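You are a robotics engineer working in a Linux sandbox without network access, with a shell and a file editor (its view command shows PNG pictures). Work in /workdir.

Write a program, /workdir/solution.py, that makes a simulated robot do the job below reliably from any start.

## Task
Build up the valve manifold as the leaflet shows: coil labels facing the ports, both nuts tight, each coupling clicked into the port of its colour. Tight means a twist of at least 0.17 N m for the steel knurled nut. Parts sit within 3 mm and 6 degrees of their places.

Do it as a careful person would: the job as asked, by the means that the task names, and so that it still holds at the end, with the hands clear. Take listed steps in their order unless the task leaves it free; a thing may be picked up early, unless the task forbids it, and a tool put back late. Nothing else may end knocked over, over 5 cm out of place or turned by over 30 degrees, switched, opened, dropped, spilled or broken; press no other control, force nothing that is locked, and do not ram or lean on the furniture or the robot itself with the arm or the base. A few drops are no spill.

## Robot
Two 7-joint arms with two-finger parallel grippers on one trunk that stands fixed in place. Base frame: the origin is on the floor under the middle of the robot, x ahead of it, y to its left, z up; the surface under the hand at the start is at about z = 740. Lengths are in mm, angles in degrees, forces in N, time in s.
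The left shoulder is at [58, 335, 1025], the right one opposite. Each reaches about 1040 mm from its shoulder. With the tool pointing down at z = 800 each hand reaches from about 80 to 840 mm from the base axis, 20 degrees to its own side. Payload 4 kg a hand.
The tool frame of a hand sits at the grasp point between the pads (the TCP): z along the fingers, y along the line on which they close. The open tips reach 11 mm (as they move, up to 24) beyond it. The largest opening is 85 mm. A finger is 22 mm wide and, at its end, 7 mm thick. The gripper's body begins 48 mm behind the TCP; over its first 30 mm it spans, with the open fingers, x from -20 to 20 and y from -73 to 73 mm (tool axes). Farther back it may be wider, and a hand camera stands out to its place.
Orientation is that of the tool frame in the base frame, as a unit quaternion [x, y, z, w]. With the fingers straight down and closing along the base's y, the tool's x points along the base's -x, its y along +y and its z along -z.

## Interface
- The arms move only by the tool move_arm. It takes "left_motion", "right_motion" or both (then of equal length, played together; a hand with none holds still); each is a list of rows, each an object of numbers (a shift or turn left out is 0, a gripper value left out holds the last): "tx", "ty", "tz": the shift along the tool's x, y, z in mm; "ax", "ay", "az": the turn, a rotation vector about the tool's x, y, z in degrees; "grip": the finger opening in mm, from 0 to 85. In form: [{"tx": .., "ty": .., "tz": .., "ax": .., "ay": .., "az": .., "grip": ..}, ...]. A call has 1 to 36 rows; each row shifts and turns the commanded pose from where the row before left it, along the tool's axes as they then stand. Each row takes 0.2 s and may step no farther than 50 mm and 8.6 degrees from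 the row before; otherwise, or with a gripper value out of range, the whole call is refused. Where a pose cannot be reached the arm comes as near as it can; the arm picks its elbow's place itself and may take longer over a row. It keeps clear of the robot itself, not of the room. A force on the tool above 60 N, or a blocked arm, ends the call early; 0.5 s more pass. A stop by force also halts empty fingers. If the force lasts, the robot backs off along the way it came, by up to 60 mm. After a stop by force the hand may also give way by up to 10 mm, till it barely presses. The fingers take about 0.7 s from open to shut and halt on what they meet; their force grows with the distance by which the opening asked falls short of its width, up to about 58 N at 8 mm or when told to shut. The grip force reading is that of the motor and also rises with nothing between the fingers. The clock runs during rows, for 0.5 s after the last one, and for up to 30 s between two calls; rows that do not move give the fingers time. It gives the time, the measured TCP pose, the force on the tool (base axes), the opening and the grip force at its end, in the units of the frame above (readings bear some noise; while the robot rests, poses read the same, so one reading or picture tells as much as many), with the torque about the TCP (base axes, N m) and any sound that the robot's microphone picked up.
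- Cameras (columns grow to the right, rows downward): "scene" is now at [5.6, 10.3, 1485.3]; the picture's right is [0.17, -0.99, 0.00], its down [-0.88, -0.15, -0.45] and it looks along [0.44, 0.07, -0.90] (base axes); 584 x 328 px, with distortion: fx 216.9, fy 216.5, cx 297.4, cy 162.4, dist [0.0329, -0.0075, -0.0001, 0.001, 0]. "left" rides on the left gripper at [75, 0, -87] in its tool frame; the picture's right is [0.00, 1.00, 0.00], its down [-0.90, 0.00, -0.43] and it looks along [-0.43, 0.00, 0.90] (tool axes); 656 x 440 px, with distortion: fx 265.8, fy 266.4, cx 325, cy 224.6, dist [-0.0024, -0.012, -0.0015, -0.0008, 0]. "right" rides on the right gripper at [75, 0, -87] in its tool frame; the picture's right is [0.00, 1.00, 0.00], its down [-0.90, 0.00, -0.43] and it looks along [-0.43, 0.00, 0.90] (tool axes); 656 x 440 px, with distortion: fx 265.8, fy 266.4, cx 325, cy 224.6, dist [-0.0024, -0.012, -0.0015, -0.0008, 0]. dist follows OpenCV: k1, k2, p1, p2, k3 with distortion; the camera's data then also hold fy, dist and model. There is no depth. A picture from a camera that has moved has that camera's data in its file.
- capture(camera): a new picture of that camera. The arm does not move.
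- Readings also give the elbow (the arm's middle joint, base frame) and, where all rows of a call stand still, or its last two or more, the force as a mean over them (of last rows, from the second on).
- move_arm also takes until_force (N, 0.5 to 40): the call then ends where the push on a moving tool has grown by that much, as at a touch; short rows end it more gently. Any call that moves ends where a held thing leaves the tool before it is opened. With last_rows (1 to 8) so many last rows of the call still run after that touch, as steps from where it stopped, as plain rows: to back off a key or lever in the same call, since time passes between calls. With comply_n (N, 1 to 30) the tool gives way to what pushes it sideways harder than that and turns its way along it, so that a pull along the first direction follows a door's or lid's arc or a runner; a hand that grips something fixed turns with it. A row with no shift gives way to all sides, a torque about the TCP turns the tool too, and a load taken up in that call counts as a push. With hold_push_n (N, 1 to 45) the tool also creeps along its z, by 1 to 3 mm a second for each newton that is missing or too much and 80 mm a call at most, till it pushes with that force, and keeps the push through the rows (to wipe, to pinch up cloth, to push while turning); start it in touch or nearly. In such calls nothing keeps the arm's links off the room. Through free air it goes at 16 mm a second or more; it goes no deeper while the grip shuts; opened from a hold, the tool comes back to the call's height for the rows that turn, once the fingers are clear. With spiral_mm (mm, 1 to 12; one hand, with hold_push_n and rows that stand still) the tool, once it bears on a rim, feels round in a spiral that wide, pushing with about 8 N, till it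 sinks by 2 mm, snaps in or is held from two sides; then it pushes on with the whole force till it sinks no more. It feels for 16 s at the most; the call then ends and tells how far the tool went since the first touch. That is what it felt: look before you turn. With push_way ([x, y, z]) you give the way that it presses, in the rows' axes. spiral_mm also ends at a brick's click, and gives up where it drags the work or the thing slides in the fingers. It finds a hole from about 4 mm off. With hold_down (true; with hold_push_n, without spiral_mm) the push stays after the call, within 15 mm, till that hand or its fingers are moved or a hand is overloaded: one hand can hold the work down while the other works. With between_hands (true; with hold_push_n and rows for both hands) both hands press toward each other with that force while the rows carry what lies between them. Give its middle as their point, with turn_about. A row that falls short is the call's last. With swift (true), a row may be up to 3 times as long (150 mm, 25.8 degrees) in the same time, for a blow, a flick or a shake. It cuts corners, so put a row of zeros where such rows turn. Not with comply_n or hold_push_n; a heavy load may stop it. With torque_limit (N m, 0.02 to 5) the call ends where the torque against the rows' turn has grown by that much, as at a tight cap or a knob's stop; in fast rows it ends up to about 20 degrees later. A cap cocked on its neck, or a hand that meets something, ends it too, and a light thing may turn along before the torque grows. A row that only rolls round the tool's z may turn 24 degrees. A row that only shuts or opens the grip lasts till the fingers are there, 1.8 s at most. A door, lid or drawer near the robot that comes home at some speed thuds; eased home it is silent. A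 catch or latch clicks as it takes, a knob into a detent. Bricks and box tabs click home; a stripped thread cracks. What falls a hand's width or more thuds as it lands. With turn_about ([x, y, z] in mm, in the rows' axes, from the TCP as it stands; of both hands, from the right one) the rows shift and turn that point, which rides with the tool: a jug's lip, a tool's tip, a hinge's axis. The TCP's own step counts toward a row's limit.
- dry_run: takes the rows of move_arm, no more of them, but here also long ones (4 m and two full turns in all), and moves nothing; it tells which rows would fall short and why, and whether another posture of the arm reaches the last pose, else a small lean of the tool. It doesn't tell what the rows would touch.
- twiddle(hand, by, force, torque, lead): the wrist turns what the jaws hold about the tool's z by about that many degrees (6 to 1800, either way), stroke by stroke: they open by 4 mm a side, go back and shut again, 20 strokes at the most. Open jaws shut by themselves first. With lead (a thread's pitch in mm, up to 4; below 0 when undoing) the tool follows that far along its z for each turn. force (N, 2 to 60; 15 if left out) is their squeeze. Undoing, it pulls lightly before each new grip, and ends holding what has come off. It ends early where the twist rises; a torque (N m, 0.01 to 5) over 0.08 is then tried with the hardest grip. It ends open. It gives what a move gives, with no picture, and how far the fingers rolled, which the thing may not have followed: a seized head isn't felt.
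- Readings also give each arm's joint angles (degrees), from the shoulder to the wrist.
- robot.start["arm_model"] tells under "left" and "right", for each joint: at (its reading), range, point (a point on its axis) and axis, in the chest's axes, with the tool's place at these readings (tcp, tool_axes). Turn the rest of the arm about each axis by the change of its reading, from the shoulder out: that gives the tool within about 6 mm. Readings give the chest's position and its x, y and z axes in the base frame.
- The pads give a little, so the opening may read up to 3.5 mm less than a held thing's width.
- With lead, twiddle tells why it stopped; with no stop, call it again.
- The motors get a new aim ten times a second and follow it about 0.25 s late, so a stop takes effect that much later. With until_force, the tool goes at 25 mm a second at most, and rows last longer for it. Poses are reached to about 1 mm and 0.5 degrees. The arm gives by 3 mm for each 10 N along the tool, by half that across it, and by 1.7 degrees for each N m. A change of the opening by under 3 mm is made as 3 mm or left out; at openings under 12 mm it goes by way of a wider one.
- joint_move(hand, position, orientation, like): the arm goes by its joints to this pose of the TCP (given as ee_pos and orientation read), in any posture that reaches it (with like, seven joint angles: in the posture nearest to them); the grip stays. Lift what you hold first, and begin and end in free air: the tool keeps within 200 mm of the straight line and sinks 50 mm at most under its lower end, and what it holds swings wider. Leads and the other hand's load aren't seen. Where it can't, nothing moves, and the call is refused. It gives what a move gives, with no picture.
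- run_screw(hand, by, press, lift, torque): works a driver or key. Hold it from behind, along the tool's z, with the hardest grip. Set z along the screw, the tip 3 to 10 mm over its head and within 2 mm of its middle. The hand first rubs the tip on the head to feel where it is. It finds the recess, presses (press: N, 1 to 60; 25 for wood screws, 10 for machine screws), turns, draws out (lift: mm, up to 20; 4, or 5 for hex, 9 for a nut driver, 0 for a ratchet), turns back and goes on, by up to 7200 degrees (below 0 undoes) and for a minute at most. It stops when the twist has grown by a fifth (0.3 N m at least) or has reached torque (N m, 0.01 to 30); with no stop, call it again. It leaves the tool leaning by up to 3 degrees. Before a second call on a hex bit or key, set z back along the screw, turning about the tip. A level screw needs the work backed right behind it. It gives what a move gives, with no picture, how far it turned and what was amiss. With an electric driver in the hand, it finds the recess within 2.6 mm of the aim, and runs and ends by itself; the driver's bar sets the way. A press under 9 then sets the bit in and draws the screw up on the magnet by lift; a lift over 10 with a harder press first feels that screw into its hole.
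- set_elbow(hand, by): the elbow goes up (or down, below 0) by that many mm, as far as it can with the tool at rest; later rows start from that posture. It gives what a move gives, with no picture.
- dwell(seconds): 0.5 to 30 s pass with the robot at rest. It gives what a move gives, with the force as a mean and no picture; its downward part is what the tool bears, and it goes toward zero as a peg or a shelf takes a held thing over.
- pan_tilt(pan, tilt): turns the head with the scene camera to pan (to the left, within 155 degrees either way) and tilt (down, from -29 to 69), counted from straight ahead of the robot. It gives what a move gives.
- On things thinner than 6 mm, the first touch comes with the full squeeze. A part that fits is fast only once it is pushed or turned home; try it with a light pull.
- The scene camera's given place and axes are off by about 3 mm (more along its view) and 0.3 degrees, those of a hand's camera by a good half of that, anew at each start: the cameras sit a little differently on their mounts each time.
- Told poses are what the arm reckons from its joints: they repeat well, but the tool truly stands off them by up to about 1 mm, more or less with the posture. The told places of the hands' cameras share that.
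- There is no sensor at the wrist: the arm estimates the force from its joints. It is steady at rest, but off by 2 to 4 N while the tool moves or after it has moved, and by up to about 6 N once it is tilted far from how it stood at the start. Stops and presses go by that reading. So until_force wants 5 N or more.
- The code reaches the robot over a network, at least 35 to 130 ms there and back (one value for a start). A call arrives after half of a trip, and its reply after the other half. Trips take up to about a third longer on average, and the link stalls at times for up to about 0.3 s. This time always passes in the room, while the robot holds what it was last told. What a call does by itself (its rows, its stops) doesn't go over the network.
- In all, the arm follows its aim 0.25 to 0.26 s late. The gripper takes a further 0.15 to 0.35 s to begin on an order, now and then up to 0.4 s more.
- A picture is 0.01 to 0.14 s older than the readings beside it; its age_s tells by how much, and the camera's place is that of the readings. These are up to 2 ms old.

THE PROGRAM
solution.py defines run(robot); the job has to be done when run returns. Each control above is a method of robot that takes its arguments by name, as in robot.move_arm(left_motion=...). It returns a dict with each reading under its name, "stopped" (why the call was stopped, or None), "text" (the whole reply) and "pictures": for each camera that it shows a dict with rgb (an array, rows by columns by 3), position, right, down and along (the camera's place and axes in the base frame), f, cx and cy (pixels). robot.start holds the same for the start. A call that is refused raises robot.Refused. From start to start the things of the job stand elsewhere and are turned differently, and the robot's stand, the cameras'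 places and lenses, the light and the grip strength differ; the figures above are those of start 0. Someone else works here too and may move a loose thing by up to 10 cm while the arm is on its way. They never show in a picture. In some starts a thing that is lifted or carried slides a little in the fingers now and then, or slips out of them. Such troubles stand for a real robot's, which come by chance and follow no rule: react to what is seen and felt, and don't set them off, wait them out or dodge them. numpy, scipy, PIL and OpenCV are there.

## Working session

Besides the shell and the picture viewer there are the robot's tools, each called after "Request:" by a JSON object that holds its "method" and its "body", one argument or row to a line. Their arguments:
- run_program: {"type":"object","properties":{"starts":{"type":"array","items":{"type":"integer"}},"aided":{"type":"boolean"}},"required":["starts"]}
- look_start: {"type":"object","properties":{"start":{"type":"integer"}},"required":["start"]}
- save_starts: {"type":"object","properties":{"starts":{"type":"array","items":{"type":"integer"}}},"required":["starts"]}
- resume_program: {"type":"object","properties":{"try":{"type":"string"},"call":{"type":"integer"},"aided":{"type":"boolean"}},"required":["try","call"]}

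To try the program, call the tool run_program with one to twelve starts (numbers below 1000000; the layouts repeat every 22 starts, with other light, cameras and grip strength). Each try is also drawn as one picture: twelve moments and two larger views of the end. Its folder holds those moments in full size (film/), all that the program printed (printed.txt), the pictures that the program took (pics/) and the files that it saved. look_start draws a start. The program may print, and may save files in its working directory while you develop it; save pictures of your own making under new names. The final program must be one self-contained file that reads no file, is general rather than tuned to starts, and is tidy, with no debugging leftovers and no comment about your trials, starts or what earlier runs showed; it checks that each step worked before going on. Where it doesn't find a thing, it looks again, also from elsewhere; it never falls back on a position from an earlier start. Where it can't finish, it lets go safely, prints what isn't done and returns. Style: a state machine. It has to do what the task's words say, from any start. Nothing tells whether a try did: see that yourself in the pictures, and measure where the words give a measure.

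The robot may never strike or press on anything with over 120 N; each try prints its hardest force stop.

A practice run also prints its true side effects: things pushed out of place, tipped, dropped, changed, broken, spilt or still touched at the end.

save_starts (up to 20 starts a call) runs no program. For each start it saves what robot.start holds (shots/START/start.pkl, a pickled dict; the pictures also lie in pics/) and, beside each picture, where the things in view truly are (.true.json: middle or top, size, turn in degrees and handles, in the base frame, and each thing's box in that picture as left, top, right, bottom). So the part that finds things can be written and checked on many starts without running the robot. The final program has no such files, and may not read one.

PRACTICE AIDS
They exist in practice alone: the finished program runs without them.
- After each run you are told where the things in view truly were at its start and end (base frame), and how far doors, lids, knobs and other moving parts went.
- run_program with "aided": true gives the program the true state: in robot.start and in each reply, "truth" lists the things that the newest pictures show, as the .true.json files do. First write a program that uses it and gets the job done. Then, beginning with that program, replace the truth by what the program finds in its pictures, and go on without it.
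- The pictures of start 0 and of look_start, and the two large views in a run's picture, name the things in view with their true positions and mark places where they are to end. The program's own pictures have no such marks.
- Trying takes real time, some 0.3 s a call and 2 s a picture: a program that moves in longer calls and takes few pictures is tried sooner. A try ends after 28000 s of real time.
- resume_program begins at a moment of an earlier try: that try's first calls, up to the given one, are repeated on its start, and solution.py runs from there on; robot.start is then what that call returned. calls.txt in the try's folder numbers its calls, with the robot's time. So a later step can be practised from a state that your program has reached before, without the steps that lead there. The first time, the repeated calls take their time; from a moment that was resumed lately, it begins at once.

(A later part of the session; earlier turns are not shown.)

View /workdir/view/a.png

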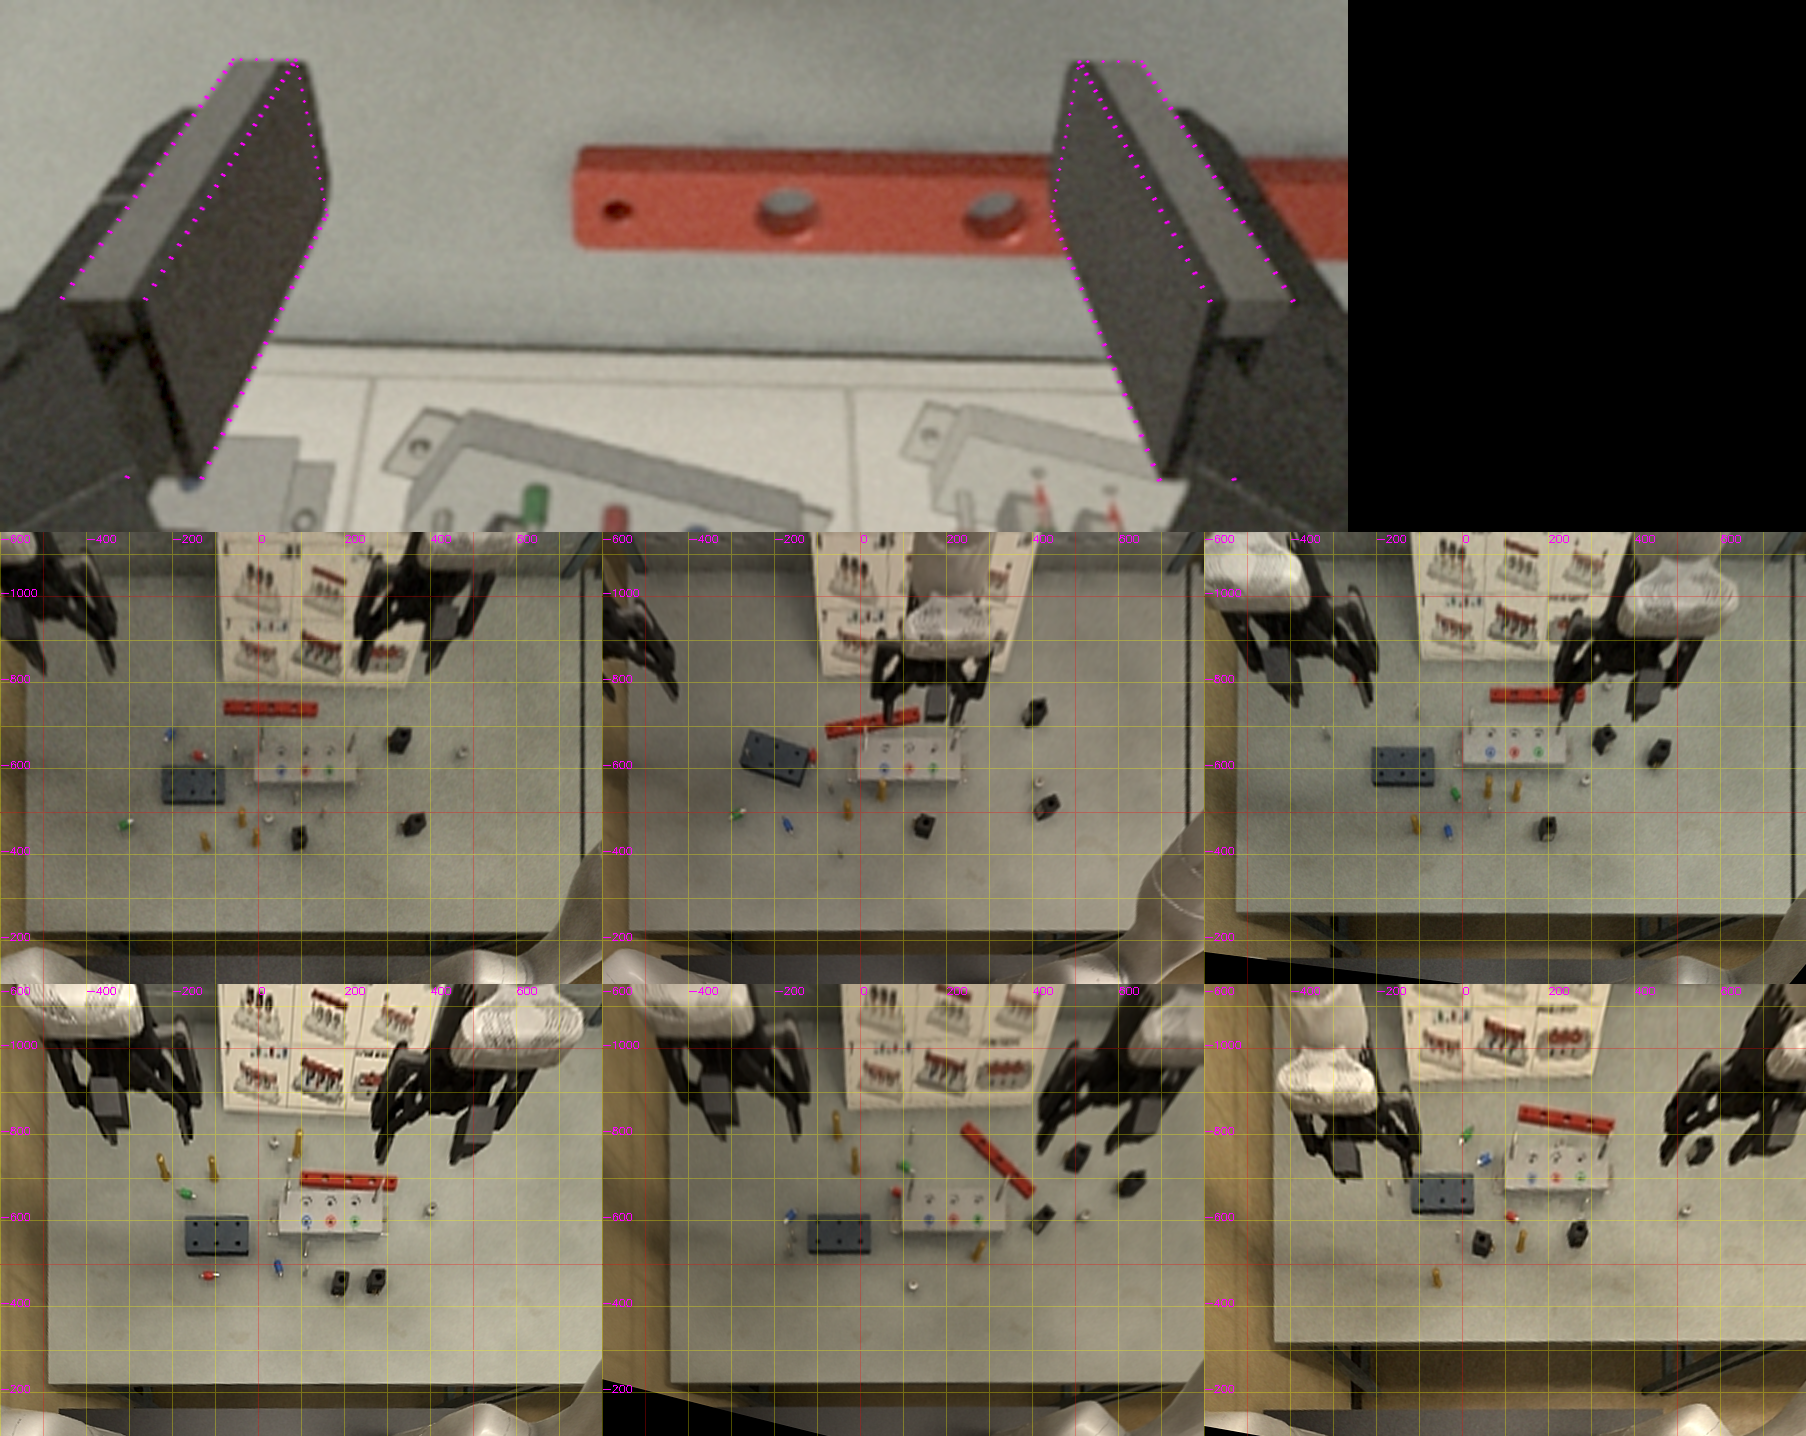

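```bash
cd /workdir; ls; ls src dev runs; wc -l src/*.py dev/*.py
```

```text
dev
pics
runs
shots
solution.py
src
start0
view
dev:
core.py
logger.py
mont.py
short.sh
t_k.py
t_l.py
t_m.py
t_p.py
u.py
x0.py
x1.py

runs:
002_start1
004_start0
005_start0
006_start0
007_start0

src:
00_head.py
10_geometry.py
20_gripper.py
40_vision.py
50_arm.py
   11 src/00_head.py
  199 src/10_geometry.py
   39 src/20_gripper.py
   77 src/40_vision.py
  172 src/50_arm.py
   57 dev/core.py
   23 dev/logger.py
   11 dev/mont.py
   20 dev/t_k.py
   41 dev/t_l.py
   32 dev/t_m.py
   30 dev/t_p.py
   33 dev/u.py
   42 dev/x0.py
   28 dev/x1.py
  815 total
```

```bash
cd /workdir; cat src/00_head.py src/10_geometry.py src/20_gripper.py
```

```text
"""Builds up the valve manifold: plungers, core tubes, coils, clamp bar, nuts, couplings."""
from dataclasses import dataclass
from functools import cached_property, lru_cache
from itertools import permutations, product

import cv2
import numpy as np
from numpy.linalg import norm
from scipy.spatial import ConvexHull
from scipy.spatial.transform import Rotation

# ---------------------------------------------------------------- geometry
# Poses are 4 x 4 matrices; lengths are in mm, angles in degrees.

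X, Y, Z = np.eye(3)


def shift(x=0.0, y=0.0, z=0.0):
    pose = np.eye(4)
    pose[:3, 3] = x, y, z
    return pose


def turn(rotvec):
    pose = np.eye(4)
    pose[:3, :3] = cv2.Rodrigues(np.radians(np.asarray(rotvec, float)))[0]
    return pose


def twist(step):
    """The pose of a shift (first three numbers) and a rotation vector (last three)."""
    return shift(*step[:3]) @ turn(step[3:])


def rotvec(pose):
    return Rotation.from_matrix(pose[:3, :3]).as_rotvec(degrees=True)


def inverse(pose):
    back = np.eye(4)
    back[:3, :3] = pose[:3, :3].T
    back[:3, 3] = -pose[:3, 3] @ pose[:3, :3]
    return back


def apply(pose, points):
    return np.asarray(points) @ pose[:3, :3].T + pose[:3, 3]


def unit(vectors):
    return vectors / (norm(vectors, axis=-1, keepdims=True) + 1e-12)


def angle(a, b):
    return np.degrees(np.arccos(np.clip(unit(a) @ unit(b), -1, 1)))


def heading(vector):
    return np.degrees(np.arctan2(vector[1], vector[0]))


def wrap(degrees):
    return (degrees + 180) % 360 - 180


def gap(a, b):
    """The distance and the angle between two poses."""
    return norm(a[:3, 3] - b[:3, 3]), norm(rotvec(inverse(a) @ b))


def grid(*axes):
    return np.stack(np.meshgrid(*axes, indexing="ij"), -1).reshape(-1, len(axes)).astype(float)


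def between(a, b, spacing):
    """Evenly spread points strictly between a and b."""
    count = max(1, int(round(norm(np.subtract(b, a)) / spacing)))
    return np.add(a, np.outer((np.arange(count) + 0.5) / count, np.subtract(b, a)))


class Shape:
    """A rigid thing: convex pieces for collision and occlusion, and the lines that a camera sees of it."""

    def __init__(self, spacing=2.0):
        self.spacing = spacing
        self.corners = []                     # per piece
        self.planes = np.zeros((0, 4))        # outward, piece after piece
        self.first_plane = []
        self.skin = np.zeros((0, 3))          # points along the edges of the pieces
        self.lines = np.zeros((0, 4, 3))      # point, tangent and the normals of the two faces that meet there
        self.barrels = np.zeros((0, 4))       # point on an axis along z, radius
        self.paint = {}                       # colour: points and normals of the surface that has it

    def prism(self, low, high):
        """Adds the convex piece between two polygons with matching corners."""
        low, high = np.asarray(low, float), np.asarray(high, float)
        self.corners.append(np.vstack([low, high]))
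        self.first_plane.append(len(self.planes))
        self.planes = np.vstack([self.planes, np.unique(ConvexHull(self.corners[-1]).equations.round(5), axis=0)])
        sides = [*zip(low, high), *zip(low, np.roll(low, 1, 0)), *zip(high, np.roll(high, 1, 0))]
        self.skin = np.vstack([self.skin, low, high] + [between(a, b, 2 * self.spacing) for a, b in sides
                                                        if norm(a - b) > 2 * self.spacing])
        self.middle = (self.skin.min(0) + self.skin.max(0)) / 2
        self.extent = self.skin.max(0) - self.middle
        self.reach = norm(self.skin - self.middle, axis=1).max()
        return self

    def block(self, xs, ys, zs):
        ring = [(xs[0], ys[0]), (xs[1], ys[0]), (xs[1], ys[1]), (xs[0], ys[1])]
        return self.prism(*[[(x, y, z) for x, y in ring] for z in zs])

    def outline(self, radius, at, half):
        """Points and outward normals round a rectangle with rounded corners; half is its straight part."""
        count = 4 * max(2, int(round(np.pi * radius / 2 / self.spacing)))
        turns = (np.arange(count) + 0.5) * 2 * np.pi / count
        normals = np.stack([np.cos(turns), np.sin(turns), 0 * turns], 1)
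        points = radius * normals + np.sign(normals) * (*half, 0)
        for out, along in ((X, Y), (-X, Y), (Y, X), (-Y, X)):
            length = along[:2] @ half
            if length:
                side = between(-length * along, length * along, self.spacing) + out * (abs(out[:2] @ half) + radius)
                points, normals = np.vstack([points, side]), np.vstack([normals, np.tile(out, (len(side), 1))])
        return points + (*at, 0), normals

    def add_lines(self, points, tangents, one_face, other_face):
        self.lines = np.vstack([self.lines, np.stack(np.broadcast_arrays(points, tangents, one_face, other_face), 1)])

    def circle(self, radius, z, at=(0, 0), facing=1):
        """Adds a hole's rim or a printed ring on a face that looks up (1) or down (-1)."""
        points, normals = self.outline(radius, at, (0, 0))
        self.add_lines(points + z * Z, np.cross(Z, normals), facing * Z, facing * Z)
        return self

    def post(self, radius, zs, at=(0, 0), half=(0, 0), bevel=0.0, rims=(-1, 1)):
        """Adds a cylinder along z or, with half, a box with rounded upright edges."""
        turns = (np.arange(12) + 0.5) * np.pi / 6
        ways = np.stack([np.cos(turns), np.sin(turns), 0 * turns], 1)
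        ring = radius * ways + np.sign(ways) * (*half, 0) + (*at, 0)
        self.prism(ring + zs[0] * Z, ring + zs[1] * Z)
        points, normals = self.outline(radius - bevel, at, half)
        for facing in rims:
            self.add_lines(points + (zs[facing > 0] - facing * bevel) * Z, np.cross(Z, normals), facing * Z, normals)
        for axis in np.unique(grid([-1, 1], [-1, 1]) * half + at, axis=0):
            along = between((*axis, zs[0] + 2 * bevel), (*axis, zs[1] - 2 * bevel), self.spacing)
            self.barrels = np.vstack([self.barrels, np.c_[along, np.full(len(along), radius)]])
        return self

    def distance(self, points):
        """How far the points lie outside the shape (a little less near its corners)."""
        heights = points @ self.planes[:, :3].T + self.planes[:, 3]
        return np.maximum.reduceat(heights, self.first_plane, axis=1).min(1)

    def hides(self, points, eye, grow):
        """Which points the shape, grown by so many mm, hides from the eye."""
        start = self.planes[:, :3] @ eye + self.planes[:, 3] - grow
        rate = (points - eye) @ self.planes[:, :3].T + 1e-9
        hit = -start / rate
        enter = np.maximum.reduceat(np.where(rate < 0, hit, 0), self.first_plane, axis=1)
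        leave = np.minimum.reduceat(np.where(rate > 0, hit, 1), self.first_plane, axis=1)
        return (enter < leave).any(1)

    def contour(self, eye):
        """The points and tangents of the lines seen from the eye."""
        points, tangents, one_face, other_face = self.lines.transpose(1, 0, 2)
        front = np.maximum(((eye - points) * one_face).sum(1), ((eye - points) * other_face).sum(1)) > 0
        axis, radius = self.barrels[:, :3], self.barrels[:, 3:]
        toward = (eye - axis) * (1, 1, 0)
        near = radius / (norm(toward, axis=1, keepdims=True) + 1e-9)
        side = np.cross(Z, unit(toward)) * radius * np.sqrt(np.maximum(0, 1 - near ** 2))
        middle, outside = axis + unit(toward) * radius * near, near[:, 0] < 1
        points = np.vstack([points[front], (middle + side)[outside], (middle - side)[outside]])
        tangents = np.vstack([tangents[front], np.tile(Z, (2 * outside.sum(), 1))])
        shown = ~self.hides(points, eye, -0.5)
        return points[shown], tangents[shown]


class Body:
    """A shape at a pose."""

    def __init__(self, shape, pose):
        self.shape, self.pose = shape, pose

    @property
    def middle(self):
        return apply(self.pose, self.shape.middle)

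    def distance(self, points):
        return self.shape.distance(apply(inverse(self.pose), points))

    def hides(self, points, eye, grow=1.0):
        rays, off = unit(points - eye), self.middle - eye
        close = off @ off - (rays @ off) ** 2 < (self.shape.reach + grow) ** 2
        if close.any():
            back = inverse(self.pose)
            close[close] = self.shape.hides(apply(back, points[close]), apply(back, eye), grow)
        return close

    def clearance(self, others, enough=15.0):
        """The distance to the nearest of the other bodies, up to enough."""
        least = enough
        for other in others:
            if norm(other.middle - self.middle) < self.shape.reach + other.shape.reach + least:
                for a, b in ((self, other), (other, self)):
                    points = apply(inverse(b.pose) @ a.pose, a.shape.skin)
                    points = points[(np.abs(points - b.shape.middle) < b.shape.extent + least).all(1)]
                    if len(points):
                        least = min(least, b.shape.distance(points).min())
        return least


# ---------------------------------------------------------------- the gripper

DOWN = turn(180 * Y)                                                  # fingers straight down
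MOUNT = shift(75, 0, -87.3) @ turn(-25.37 * Y) @ turn(90 * Z)         # a hand's camera, as drawn
PAD_HALF_WIDTH = 11.0
OPEN = 85.0


def tip_reach(opening):
    """How far the finger tips stand beyond the TCP; their links swing them forward as they shut."""
    return 10.6 + np.sqrt(57.5 ** 2 - (opening / 2 - 5.5) ** 2) - 44.0


@lru_cache(maxsize=None)
def gripper_shape(opening):
    tip, inner = tip_reach(opening), opening / 2
    shape = Shape(spacing=2.5)
    for side in (-1, 1):
        for width, profile in (
                (PAD_HALF_WIDTH, [(inner, tip), (inner + 7, tip), (inner + 7, tip - 37), (inner, tip - 37)]),
                (10, [(inner + 7, tip - 6), (inner + 11.5, tip - 6), (inner + 14, tip - 37), (inner + 7, tip - 37)]),
                (20, [(inner, tip - 36), (inner + 14, tip - 35), (inner + 31, tip - 42), (67, tip - 85), (67, -96),
                      (4, -96)])):
            shape.prism(*[[(x, side * y, z) for y, z in profile] for x in (-width, width)])
    shape.spacing = 5.0
    shape.block((-20, 20), (-30, 30), (-96, -48)).post(41, (-310, -92), rims=())
    shape.block((-54, -30), (-19, 19), (-120, -77)).block((58, 104), (-16, 16), (-125, -77))
    return shape.block((38, 93), (-50, 50), (-160, -130))


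@lru_cache(maxsize=None)
def finger_shape(opening):
    """The part of the gripper that its own camera sees."""
    shape = Shape(spacing=5.0)
    for corners in gripper_shape(opening).corners[:7]:
        shape.prism(*np.split(corners, 2))
    return shape
```

```bash
cd /workdir; cat src/40_vision.py src/50_arm.py; cat dev/core.py dev/logger.py dev/u.py dev/short.sh
```

```text
# ---------------------------------------------------------------- pictures and model fitting

class View:
    """A picture of a hand's camera, with the pose of the hand that took it."""

    def __init__(self, picture, camera, tool, opening):
        self.camera, self.tool, self.rgb = camera, tool, np.ascontiguousarray(picture["rgb"], np.uint8)
        self.focal = np.array([picture["f"], picture.get("fy", picture["f"])])
        self.centre = np.array([picture["cx"], picture["cy"]])
        self.lens = np.asarray(picture.get("dist", np.zeros(5)), float)
        self.size = np.array(self.rgb.shape[1::-1])
        self.fingers = Body(finger_shape(round(opening)), tool)

    @property
    def pose(self):
        return self.tool @ self.camera.mount

    @property
    def eye(self):
        return self.pose[:3, 3]

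    def project(self, points, pose=None):
        local = apply(inverse(self.pose if pose is None else pose), points)
        depth = np.maximum(local[..., 2], 1e-3)
        x, y = np.clip(local[..., 0] / depth, -1.7, 1.7), np.clip(local[..., 1] / depth, -1.3, 1.3)
        k1, k2, p1, p2, k3 = self.lens
        r2 = x * x + y * y
        bend = 1 + r2 * (k1 + r2 * (k2 + r2 * k3))
        return np.stack([x * bend + 2 * p1 * x * y + p2 * (r2 + 2 * x * x),
                         y * bend + 2 * p2 * x * y + p1 * (r2 + 2 * y * y)], -1) * self.focal + self.centre

    def within(self, pixels, border=3):
        return ((pixels > border) & (pixels < self.size - 1 - border)).all(-1)

    def unhidden(self, points, others, grow=1.0):
        """Which points are in the picture, and behind neither the fingers nor the other bodies."""
        seen = self.within(self.project(points))
        eye = self.eye
        for body in (self.fingers, *others):
            if seen.any():
                seen[seen] = ~body.hides(points[seen], eye, grow)
        return seen

    def contour(self, body, others=()):
        """The body's visible lines: points in its own frame, their pixels and the normals there."""
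        local, tangents = body.shape.contour(apply(inverse(body.pose), self.eye))
        seen = self.unhidden(apply(body.pose, local), others)
        local, tangents = local[seen], tangents[seen]
        pixels = self.project(apply(body.pose, local))
        along = unit(self.project(apply(body.pose, local + 0.2 * tangents)) - pixels)
        return local, pixels, along[:, ::-1] * (1, -1)

    def edge_profiles(self, pixels, normals, reach):
        """The strength of edges across each normal, at offsets of up to reach pixels."""
        offsets = np.arange(-reach - 0.5, reach + 0.6, 0.5)
        spots = (pixels[:, None, None] + normals[:, None, None] * offsets[:, None]
                 + (normals[:, ::-1] * (1, -1))[:, None, None] * np.array([-1.5, 0, 1.5])[:, None, None])
        spots = spots.reshape(len(pixels), -1, 2).astype(np.float32)
        values = cv2.remap(self.smooth, spots, None, cv2.INTER_LINEAR, borderMode=cv2.BORDER_REPLICATE)
        values = values.reshape(len(pixels), 3, len(offsets), 3).mean(1)
        return offsets[1:-1], norm(values[:, 2:] - values[:, :-2], axis=2) / np.sqrt(3)

    @cached_property
    def smooth(self):
        return cv2.GaussianBlur(self.rgb.astype(np.float32), (0, 0), 0.8)

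    def nearest_edges(self, pixels, normals, reach):
        """For each contour point, the offset of the edge that goes best with it, and a weight."""
        offsets, strength = self.edge_profiles(pixels, normals, reach)
        before, here, after = strength[:, :-2], strength[:, 1:-1], strength[:, 2:]
        merit = (here >= before) * (here > after) * np.sqrt(here) * np.exp(-(offsets[1:-1] / reach) ** 2)
        pick = np.arange(len(pixels)), merit.argmax(1)
        bend = np.minimum(before[pick] - 2 * here[pick] + after[pick], -1e-6)
        found = offsets[1:-1][pick[1]] + np.clip(0.25 * (before[pick] - after[pick]) / bend, -0.25, 0.25)
        return found, (merit[pick] > 0) * here[pick] ** 2 / (here[pick] ** 2 + 3.0 ** 2)


# ---------------------------------------------------------------- the arms

ROW_KEYS = ("tx", "ty", "tz", "ax", "ay", "az")
ROW_TURN = 8.2
MOST_ROWS = 36


def lean_and_spin(pose):
    """A tool's orientation as a spin about the vertical followed by a lean (a level rotation vector)."""
    lean = unit(np.cross(-Z, pose[:3, 2])) * angle(-Z, pose[:3, 2])
    return lean, heading((turn(-lean) @ pose @ DOWN)[:3, 0])


def tool_pose(position, lean, spin):
    return shift(*position) @ turn(lean) @ turn(spin * Z) @ DOWN


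def straight(start, goal, step):
    """Poses along the straight way from start to goal, each at most one row from the last."""
    move, rotation = goal[:3, 3] - start[:3, 3], rotvec(inverse(start) @ goal)
    count = int(max(1, np.ceil(norm(move) / step), np.ceil(norm(rotation) / ROW_TURN)))
    return [shift(*move * k / count) @ start @ turn(rotation * k / count) for k in range(1, count + 1)]


class Kinematics:
    """Foresees how an arm's joints follow the tool."""

    def __init__(self, model, chest):
        self.chest = chest
        self.at, self.limits, self.points, self.axes = (np.array(model[key], float)
                                                        for key in ("at", "range", "point", "axis"))
        self.tool = shift(*model["tcp"])
        self.tool[:3, :3] = Rotation.from_matrix(np.transpose(model["tool_axes"])).as_matrix()
        self.shoulder = apply(chest, self.points[1])
        self.upper, self.fore, self.hand = norm(np.diff([*self.points[[1, 3, 5]], model["tcp"]], axis=0), axis=1)

    def forward(self, joints):
        """The tool's pose, its rates of change with the joints, and the elbow's place."""
        frame, points, axes = self.chest, [], []
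        for point, axis, change in zip(self.points, self.axes, joints - self.at):
            points.append(apply(frame, point))
            axes.append(frame[:3, :3] @ axis)
            link = turn(axis * change)
            link[:3, 3] = point - link[:3, :3] @ point
            frame = frame @ link
        tool = frame @ self.tool
        return tool, np.vstack([np.radians(np.cross(axes, tool[:3, 3] - points)).T, np.transpose(axes)]), points[3]

    def follow(self, joints, poses):
        """The joints after these poses, each reached with the least joint motion; None if the arm would bind."""
        tool, rates, _ = self.forward(joints)
        margin = np.array([4, 4, 4, 8, 4, 3, 4])
        low, high = np.minimum(self.limits[:, 0] + margin, joints - 1), np.maximum(self.limits[:, 1] - margin, joints + 1)
        for pose in poses:
            before = joints
            for _ in range(3):
                error = np.r_[pose[:3, 3] - tool[:3, 3], rotvec(pose @ inverse(tool))]
                if norm(error) < 0.5:
                    break
                joints = joints + rates.T @ np.linalg.solve(rates @ rates.T + 1e-4 * np.eye(6), error)
                tool, rates, elbow = self.forward(joints)
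                if elbow[2] < self.shoulder[2] + 40:
                    return None
            if (joints < low).any() or (joints > high).any() or np.abs(joints - before).max() > 28:
                return None
        return joints

    def strain(self, pose):
        """A quick measure of how awkward a pose is with the elbow up: 0 if easy, inf if out of reach."""
        wrist = pose[:3, 3] - self.hand * pose[:3, 2] - self.shoulder
        span, spare = norm(wrist), self.upper + self.fore - norm(wrist + 70 * Z)
        if spare < 6 or not 300 < span < self.upper + self.fore - 6:
            return np.inf
        out = wrist / span
        sag = np.arccos((self.fore ** 2 + span ** 2 - self.upper ** 2) / (2 * self.fore * span))
        below = unit(out * out[2] - Z)
        forearm = out * np.cos(sag) + below * np.sin(sag)
        bend = angle(forearm, pose[:3, 2])
        inward = (below * np.cos(sag) - out * np.sin(sag)) @ pose[:3, 2] / np.sin(np.radians(bend) + 1e-9)
        if not 20 < bend < 106 or inward < -0.35:
            return np.inf
        return max(0, 25 - spare) / 10 + max(0, 35 - bend) / 10 + max(0, 0.3 - inward) * 2

    def bearing(self, point):
        return heading(point - self.shoulder)


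class Link:
    """The robot, and its newest readings."""

    def __init__(self, robot):
        self.robot, self.readings = robot, dict(robot.start)

    def call(self, control, **arguments):
        reply = getattr(self.robot, control)(**arguments)
        self.readings.update(reply)
        return reply


class Arm:
    def __init__(self, link, name):
        self.link, self.name = link, name
        chest = shift(*link.readings["chest position"])
        chest[:3, :3] = np.transpose(link.readings["chest axes"])
        self.kinematics = Kinematics(link.readings["arm_model"][name], chest)
        self.side = np.sign(self.kinematics.shoulder[1])
        self.mount = MOUNT            # the camera's pose on the hand, refined by calibration
        self.aim = self.pose          # where the rows given so far have sent the tool
        self.heard = ""

    def reading(self, what):
        return np.array(self.link.readings[f"{self.name}_{what}"], float)

    @property
    def pose(self):
        pose = shift(*self.reading("ee_pos"))
        pose[:3, :3] = Rotation.from_quat(self.reading("orientation")).as_matrix()
        return pose

    @property
    def joints(self):
        return self.reading("joint angles")

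    @property
    def opening(self):
        return float(np.clip(self.reading("opening"), 0, OPEN))

    def send(self, rows, **options):
        """Plays the rows; returns why they were stopped, or None."""
        stopped = None
        for first in range(0, len(rows), MOST_ROWS):
            reply = self.link.call("move_arm", **{f"{self.name}_motion": rows[first:first + MOST_ROWS]}, **options)
            stopped, self.heard = reply["stopped"], self.heard + reply["text"]
            if stopped:
                break
        if stopped or "hold_push_n" in options or "comply_n" in options:
            self.aim = self.pose
        return stopped

    def follow(self, poses, grip=None, rest=0, **options):
        rows = []
        for pose in poses:
            step, self.aim = inverse(self.aim) @ pose, pose
            rows.append(dict(zip(ROW_KEYS, np.r_[step[:3, 3], rotvec(step)].round(4).tolist())))
        if grip is not None:
            rows[0]["grip"] = float(grip)
        return self.send(rows + [{"tz": 0.0}] * rest, **options)

    def go(self, goal, step=30.0, **options):
        return self.follow(straight(self.aim, goal, step), **options)

    def rise(self, height, step=20.0, **options):
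        return self.go(shift(z=height) @ self.aim, step, **options)

    def settle(self, goal, within=0.4, tries=3):
        """Nudges the tool, in free air, till it reads close to the goal; the joints stick a little."""
        for _ in range(tries):
            off = self.pose[:3, 3] - goal[:3, 3]
            if norm(off[:2]) < within and abs(off[2]) < 3 * within and gap(self.pose, goal)[1] < within:
                break
            self.aim = self.pose
            self.go(goal, rest=1)
        self.aim = goal

    def grip(self, opening):
        return self.send([{"grip": float(np.clip(opening, 0, OPEN))}])

    def look(self):
        picture = self.link.call("capture", camera=self.name)["pictures"][self.name]
        return View(picture, self, self.pose, self.opening)


import glob,os,sys,re,json
sys.path.insert(0,'/workdir/dev')
for _f in sorted(glob.glob('/workdir/src/*.py')): exec(compile(open(_f).read(),_f,'exec'))
import u
class Cam:
    def __init__(s): s.mount=MOUNT.copy()
def old_views(run):
    lines=open(f'{run}/printed.txt').read().split('\n')
    pics=[p for p in sorted(glob.glob(f'{run}/pics/*.png')) if not os.path.basename(p).startswith('000')]
    cams={'left':Cam(),'right':Cam()}; out={}; k=0
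    for i,l in enumerate(lines):
        if l.startswith('  snap'):
            m=re.search(r' (left|right) pos=(\[.*?\]) q=(\[.*?\]).* open=([-0-9.]*)',lines[i-1]); T=shift(*eval(m[2])); T[:3,:3]=Rotation.from_quat(eval(m[3])).as_matrix()
            v=View(u.load(pics[k]),cams[m[1]],T,float(m[4])); v.d=u.load(pics[k]); out[os.path.basename(pics[k])[:-4]]=v; k+=1
    return out,cams
def draw(v,bodies,sc=3,crop=True,others=(),pad=14,gamma=1):
    px=[v.contour(b,others)[1] for b in bodies]; px=np.vstack(px) if px else np.zeros((0,2))
    lo=np.zeros(2,int);hi=v.size
    if crop and len(px): lo=np.maximum(0,px.min(0)-pad).astype(int); hi=np.minimum(v.size,px.max(0)+pad).astype(int)
    if sc>20: sc=sc/max(hi-lo)
    im=cv2.resize(v.rgb[lo[1]:hi[1],lo[0]:hi[0],::-1],None,fx=sc,fy=sc,interpolation=cv2.INTER_CUBIC)
    im=(255*(im/255.)**gamma).astype(np.uint8)
    for p in px: cv2.circle(im,tuple(np.round(((p-lo+.5)*sc-.5)*16).astype(int).tolist()),14 if sc>1.5 else 6,(255,0,255),-1,cv2.LINE_AA,4)
    return im
def dimfit(model,x0,views,sig,reaches=(6,4,3,2,2),verbose=True):
    """model(x)->(list of bodies, list of camera poses). Correspondences by re-projection of nearest contour point."""
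    from scipy.spatial import cKDTree
    x=np.array(x0,float); sig=np.array(sig,float); x0=x.copy()
    def pts(b,v,pose):
        eye=apply(inverse(b.pose),pose[:3,3]); s=b.shape
        axis,r=s.barrels[:,:3],s.barrels[:,3:]; tw=(eye-axis)*(1,1,0); near=r/norm(tw,axis=1,keepdims=True); side=np.cross(Z,unit(tw))*r*np.sqrt(np.maximum(0,1-near**2)); mid=axis+unit(tw)*r*near
        return np.vstack([s.lines[:,0],mid+side,mid-side])
    for reach in reaches:
        B,P=model(x); obs=[]
        for k,v in enumerate(views):
            v.camera=Cam(); v.camera.mount=inverse(v.tool)@P[k]
            for j,b in enumerate(B):
                loc,px,n=v.contour(b,[o for o in B if o is not b])
                if len(px)<3: continue
                d,w=v.nearest_edges(px,n,reach); obs.append((k,j,cKDTree(pts(b,v,P[k])).query(loc)[1],px,n,d,w,loc))
        def f(x):
            B,P=model(x); o=[]
            for k,j,i,px,n,d,w,loc in obs:
                q=pts(B[j],views[k],P[k]); i=cKDTree(q).query(loc)[1]
                o.append(((views[k].project(apply(B[j].pose,q[i]),P[k])-px)*n).sum(1))
            return np.concatenate(o)
        d=np.concatenate([o[5] for o in obs]);w=np.concatenate([o[6] for o in obs])
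        J=np.stack([f(x+1e-3*e)/1e-3 for e in np.eye(len(x))],1); J[np.abs(J)>50]=0; s=np.zeros(len(x))
        for it in range(8):
            r=d-J@s; ww=w/(1+(r/max(.4,reach/2/(1+it)))**2)**2
            H=J.T@(J*ww[:,None])+np.diag(1/sig**2); s=np.linalg.solve(H,J.T@(ww*d)-(x-x0)/sig**2)
        x+=s
        if verbose: print(reach,len(d),'mad',np.median(np.abs(r[w>.5])).round(3))
    B,P=model(x)
    for k,v in enumerate(views): v.camera.mount=inverse(v.tool)@P[k]
    return x,np.sqrt(np.diag(np.linalg.inv(H)))
np.set_printoptions(precision=2,suppress=True,linewidth=170)


# ---- development logging
import pickle as _pickle, time as _time
class Logged:
    def __init__(s,robot):
        s._r=robot; s.start=robot.start; s.Refused=robot.Refused; s.n=0; s.f=open('calls.pkl','wb'); s.npic=0
        _pickle.dump(('start',{},{k:v for k,v in robot.start.items() if k!='pictures'}),s.f)
    def __getattr__(s,name):
        def call(**k):
            t=_time.time(); L=getattr(s._r,name)(**k); s.n+=1
            _pickle.dump((name,k,{a:b for a,b in L.items() if a!='pictures'}),s.f); s.f.flush()
            if L.get('truth'): s.truth=L['truth']
            if name=='capture': print(f'   #{s.n} capture {k["camera"]} pic{s.npic}'); s.npic+=1; return L
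            h=k.get('hand') or ('left' if 'left_motion' in k else 'right')
            extra=[l for l in L['text'].split('\n') if not l.startswith(('time','left_','right_','chest','head pan','left joints allow','right joints allow'))]
            opts={a:(len(b) if 'motion' in a else np.round(b,2).tolist()) for a,b in k.items() if a!='hand'}
            if h+'_ee_pos' in L:
                R=Rotation.from_quat(L[h+'_orientation']).as_matrix()
                print(f"   #{s.n} t={L['time']} {'' if name=='move_arm' else name} {h[0]} {str(opts).replace(chr(39),'').replace(h+'_motion: ','')} p={L[h+'_ee_pos']} yaw={heading(R[:,1])-90:.1f} tilt={angle(R[:,2],-Z):.1f} F={L[h+'_contact_force']} T={L[h+'_ft_torque']} o={L[h+'_opening']} g={L[h+'_gripper_force']} j={[round(j) for j in L[h+'_joint angles']]} rt={_time.time()-t:.1f}".replace(', ',','),*extra)
            else: print(f'   #{s.n} {name}',*extra)
            return L
        return call
import json,cv2,numpy as np,glob
from scipy.spatial.transform import Rotation as Rot
def load(p):
    p=p.replace('.png','').replace('.json','')
    d=json.load(open(p+'.json')); d['rgb']=cv2.imread(p+'.png')[:,:,::-1].copy(); return d
def proj(d,P):
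    R=np.array([d['right'],d['down'],d['along']]); c=(P-np.array(d['position']))@R.T
    x=c[...,0]/c[...,2];y=c[...,1]/c[...,2];r=x*x+y*y;k1,k2,p1,p2,k3=d['dist']
    s=1+r*(k1+r*(k2+r*k3))
    return np.stack([d['f']*(x*s+2*p1*x*y+p2*(r+2*x*x))+d['cx'],d['fy']*(y*s+p1*(r+2*y*y)+2*p2*x*y)+d['cy']],-1)
def rect(d,o,u,v,ur,vr,sc=4,grid=10,gamma=1):
    U,V=np.meshgrid(np.arange(ur[0],ur[1],1/sc),np.arange(vr[0],vr[1],1/sc))
    q=proj(d,np.array(o)+U[...,None]*np.array(u)+V[...,None]*np.array(v)).astype(np.float32)
    im=cv2.remap(d['rgb'],q[...,0],q[...,1],cv2.INTER_CUBIC)[:,:,::-1]
    im=(255*(im/255.)**gamma).astype(np.uint8).copy()
    if grid:
        ov=im.copy()
        for a in range(int(np.ceil(ur[0]/grid))*grid,int(ur[1]),grid):
            x=int(round((a-ur[0])*sc)); cv2.line(ov,(x,0),(x,im.shape[0]),(0,255,255) if a%(5*grid) else (0,0,255),1)
        for a in range(int(np.ceil(vr[0]/grid))*grid,int(vr[1]),grid):
            x=int(round((a-vr[0])*sc)); cv2.line(ov,(0,x),(im.shape[1],x),(0,255,255) if a%(5*grid) else (0,0,255),1)
        im=cv2.addWeighted(im,.7,ov,.3,0)
        for a in range(int(np.ceil(ur[0]/grid/2))*grid*2,int(ur[1]),grid*2): cv2.putText(im,str(a),(int((a-ur[0])*sc),10),0,.35,(255,0,255))
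        for a in range(int(np.ceil(vr[0]/grid/2))*grid*2,int(vr[1]),grid*2): cv2.putText(im,str(a),(0,int((a-vr[0])*sc)),0,.35,(255,0,255))
    return im
def tile(ims,cols):
    H=max(i.shape[0] for i in ims);W=max(i.shape[1] for i in ims)
    M=np.zeros(((len(ims)+cols-1)//cols*H,cols*W,3),np.uint8)
    for k,i in enumerate(ims):
        r,c=divmod(k,cols); M[r*H:r*H+i.shape[0],c*W:c*W+i.shape[1]]=i
    return M
def Rz(a): return Rot.from_euler('z',a,degrees=True).as_matrix()
DOWN=np.diag([-1.,1,-1])
#!/bin/bash
sed -e 's/ j=\[[^]]*\]//; s/ rt=[0-9.]*//; s/: the force on the tool changed by as much as was asked; the commanded pose now lies on the row.s line, as far along as the tool got/ TOUCH/; s/ (right hand)//; s/ (left hand)//; s/^ *//' | grep -v capture | cut -c1-${1:-260}
```

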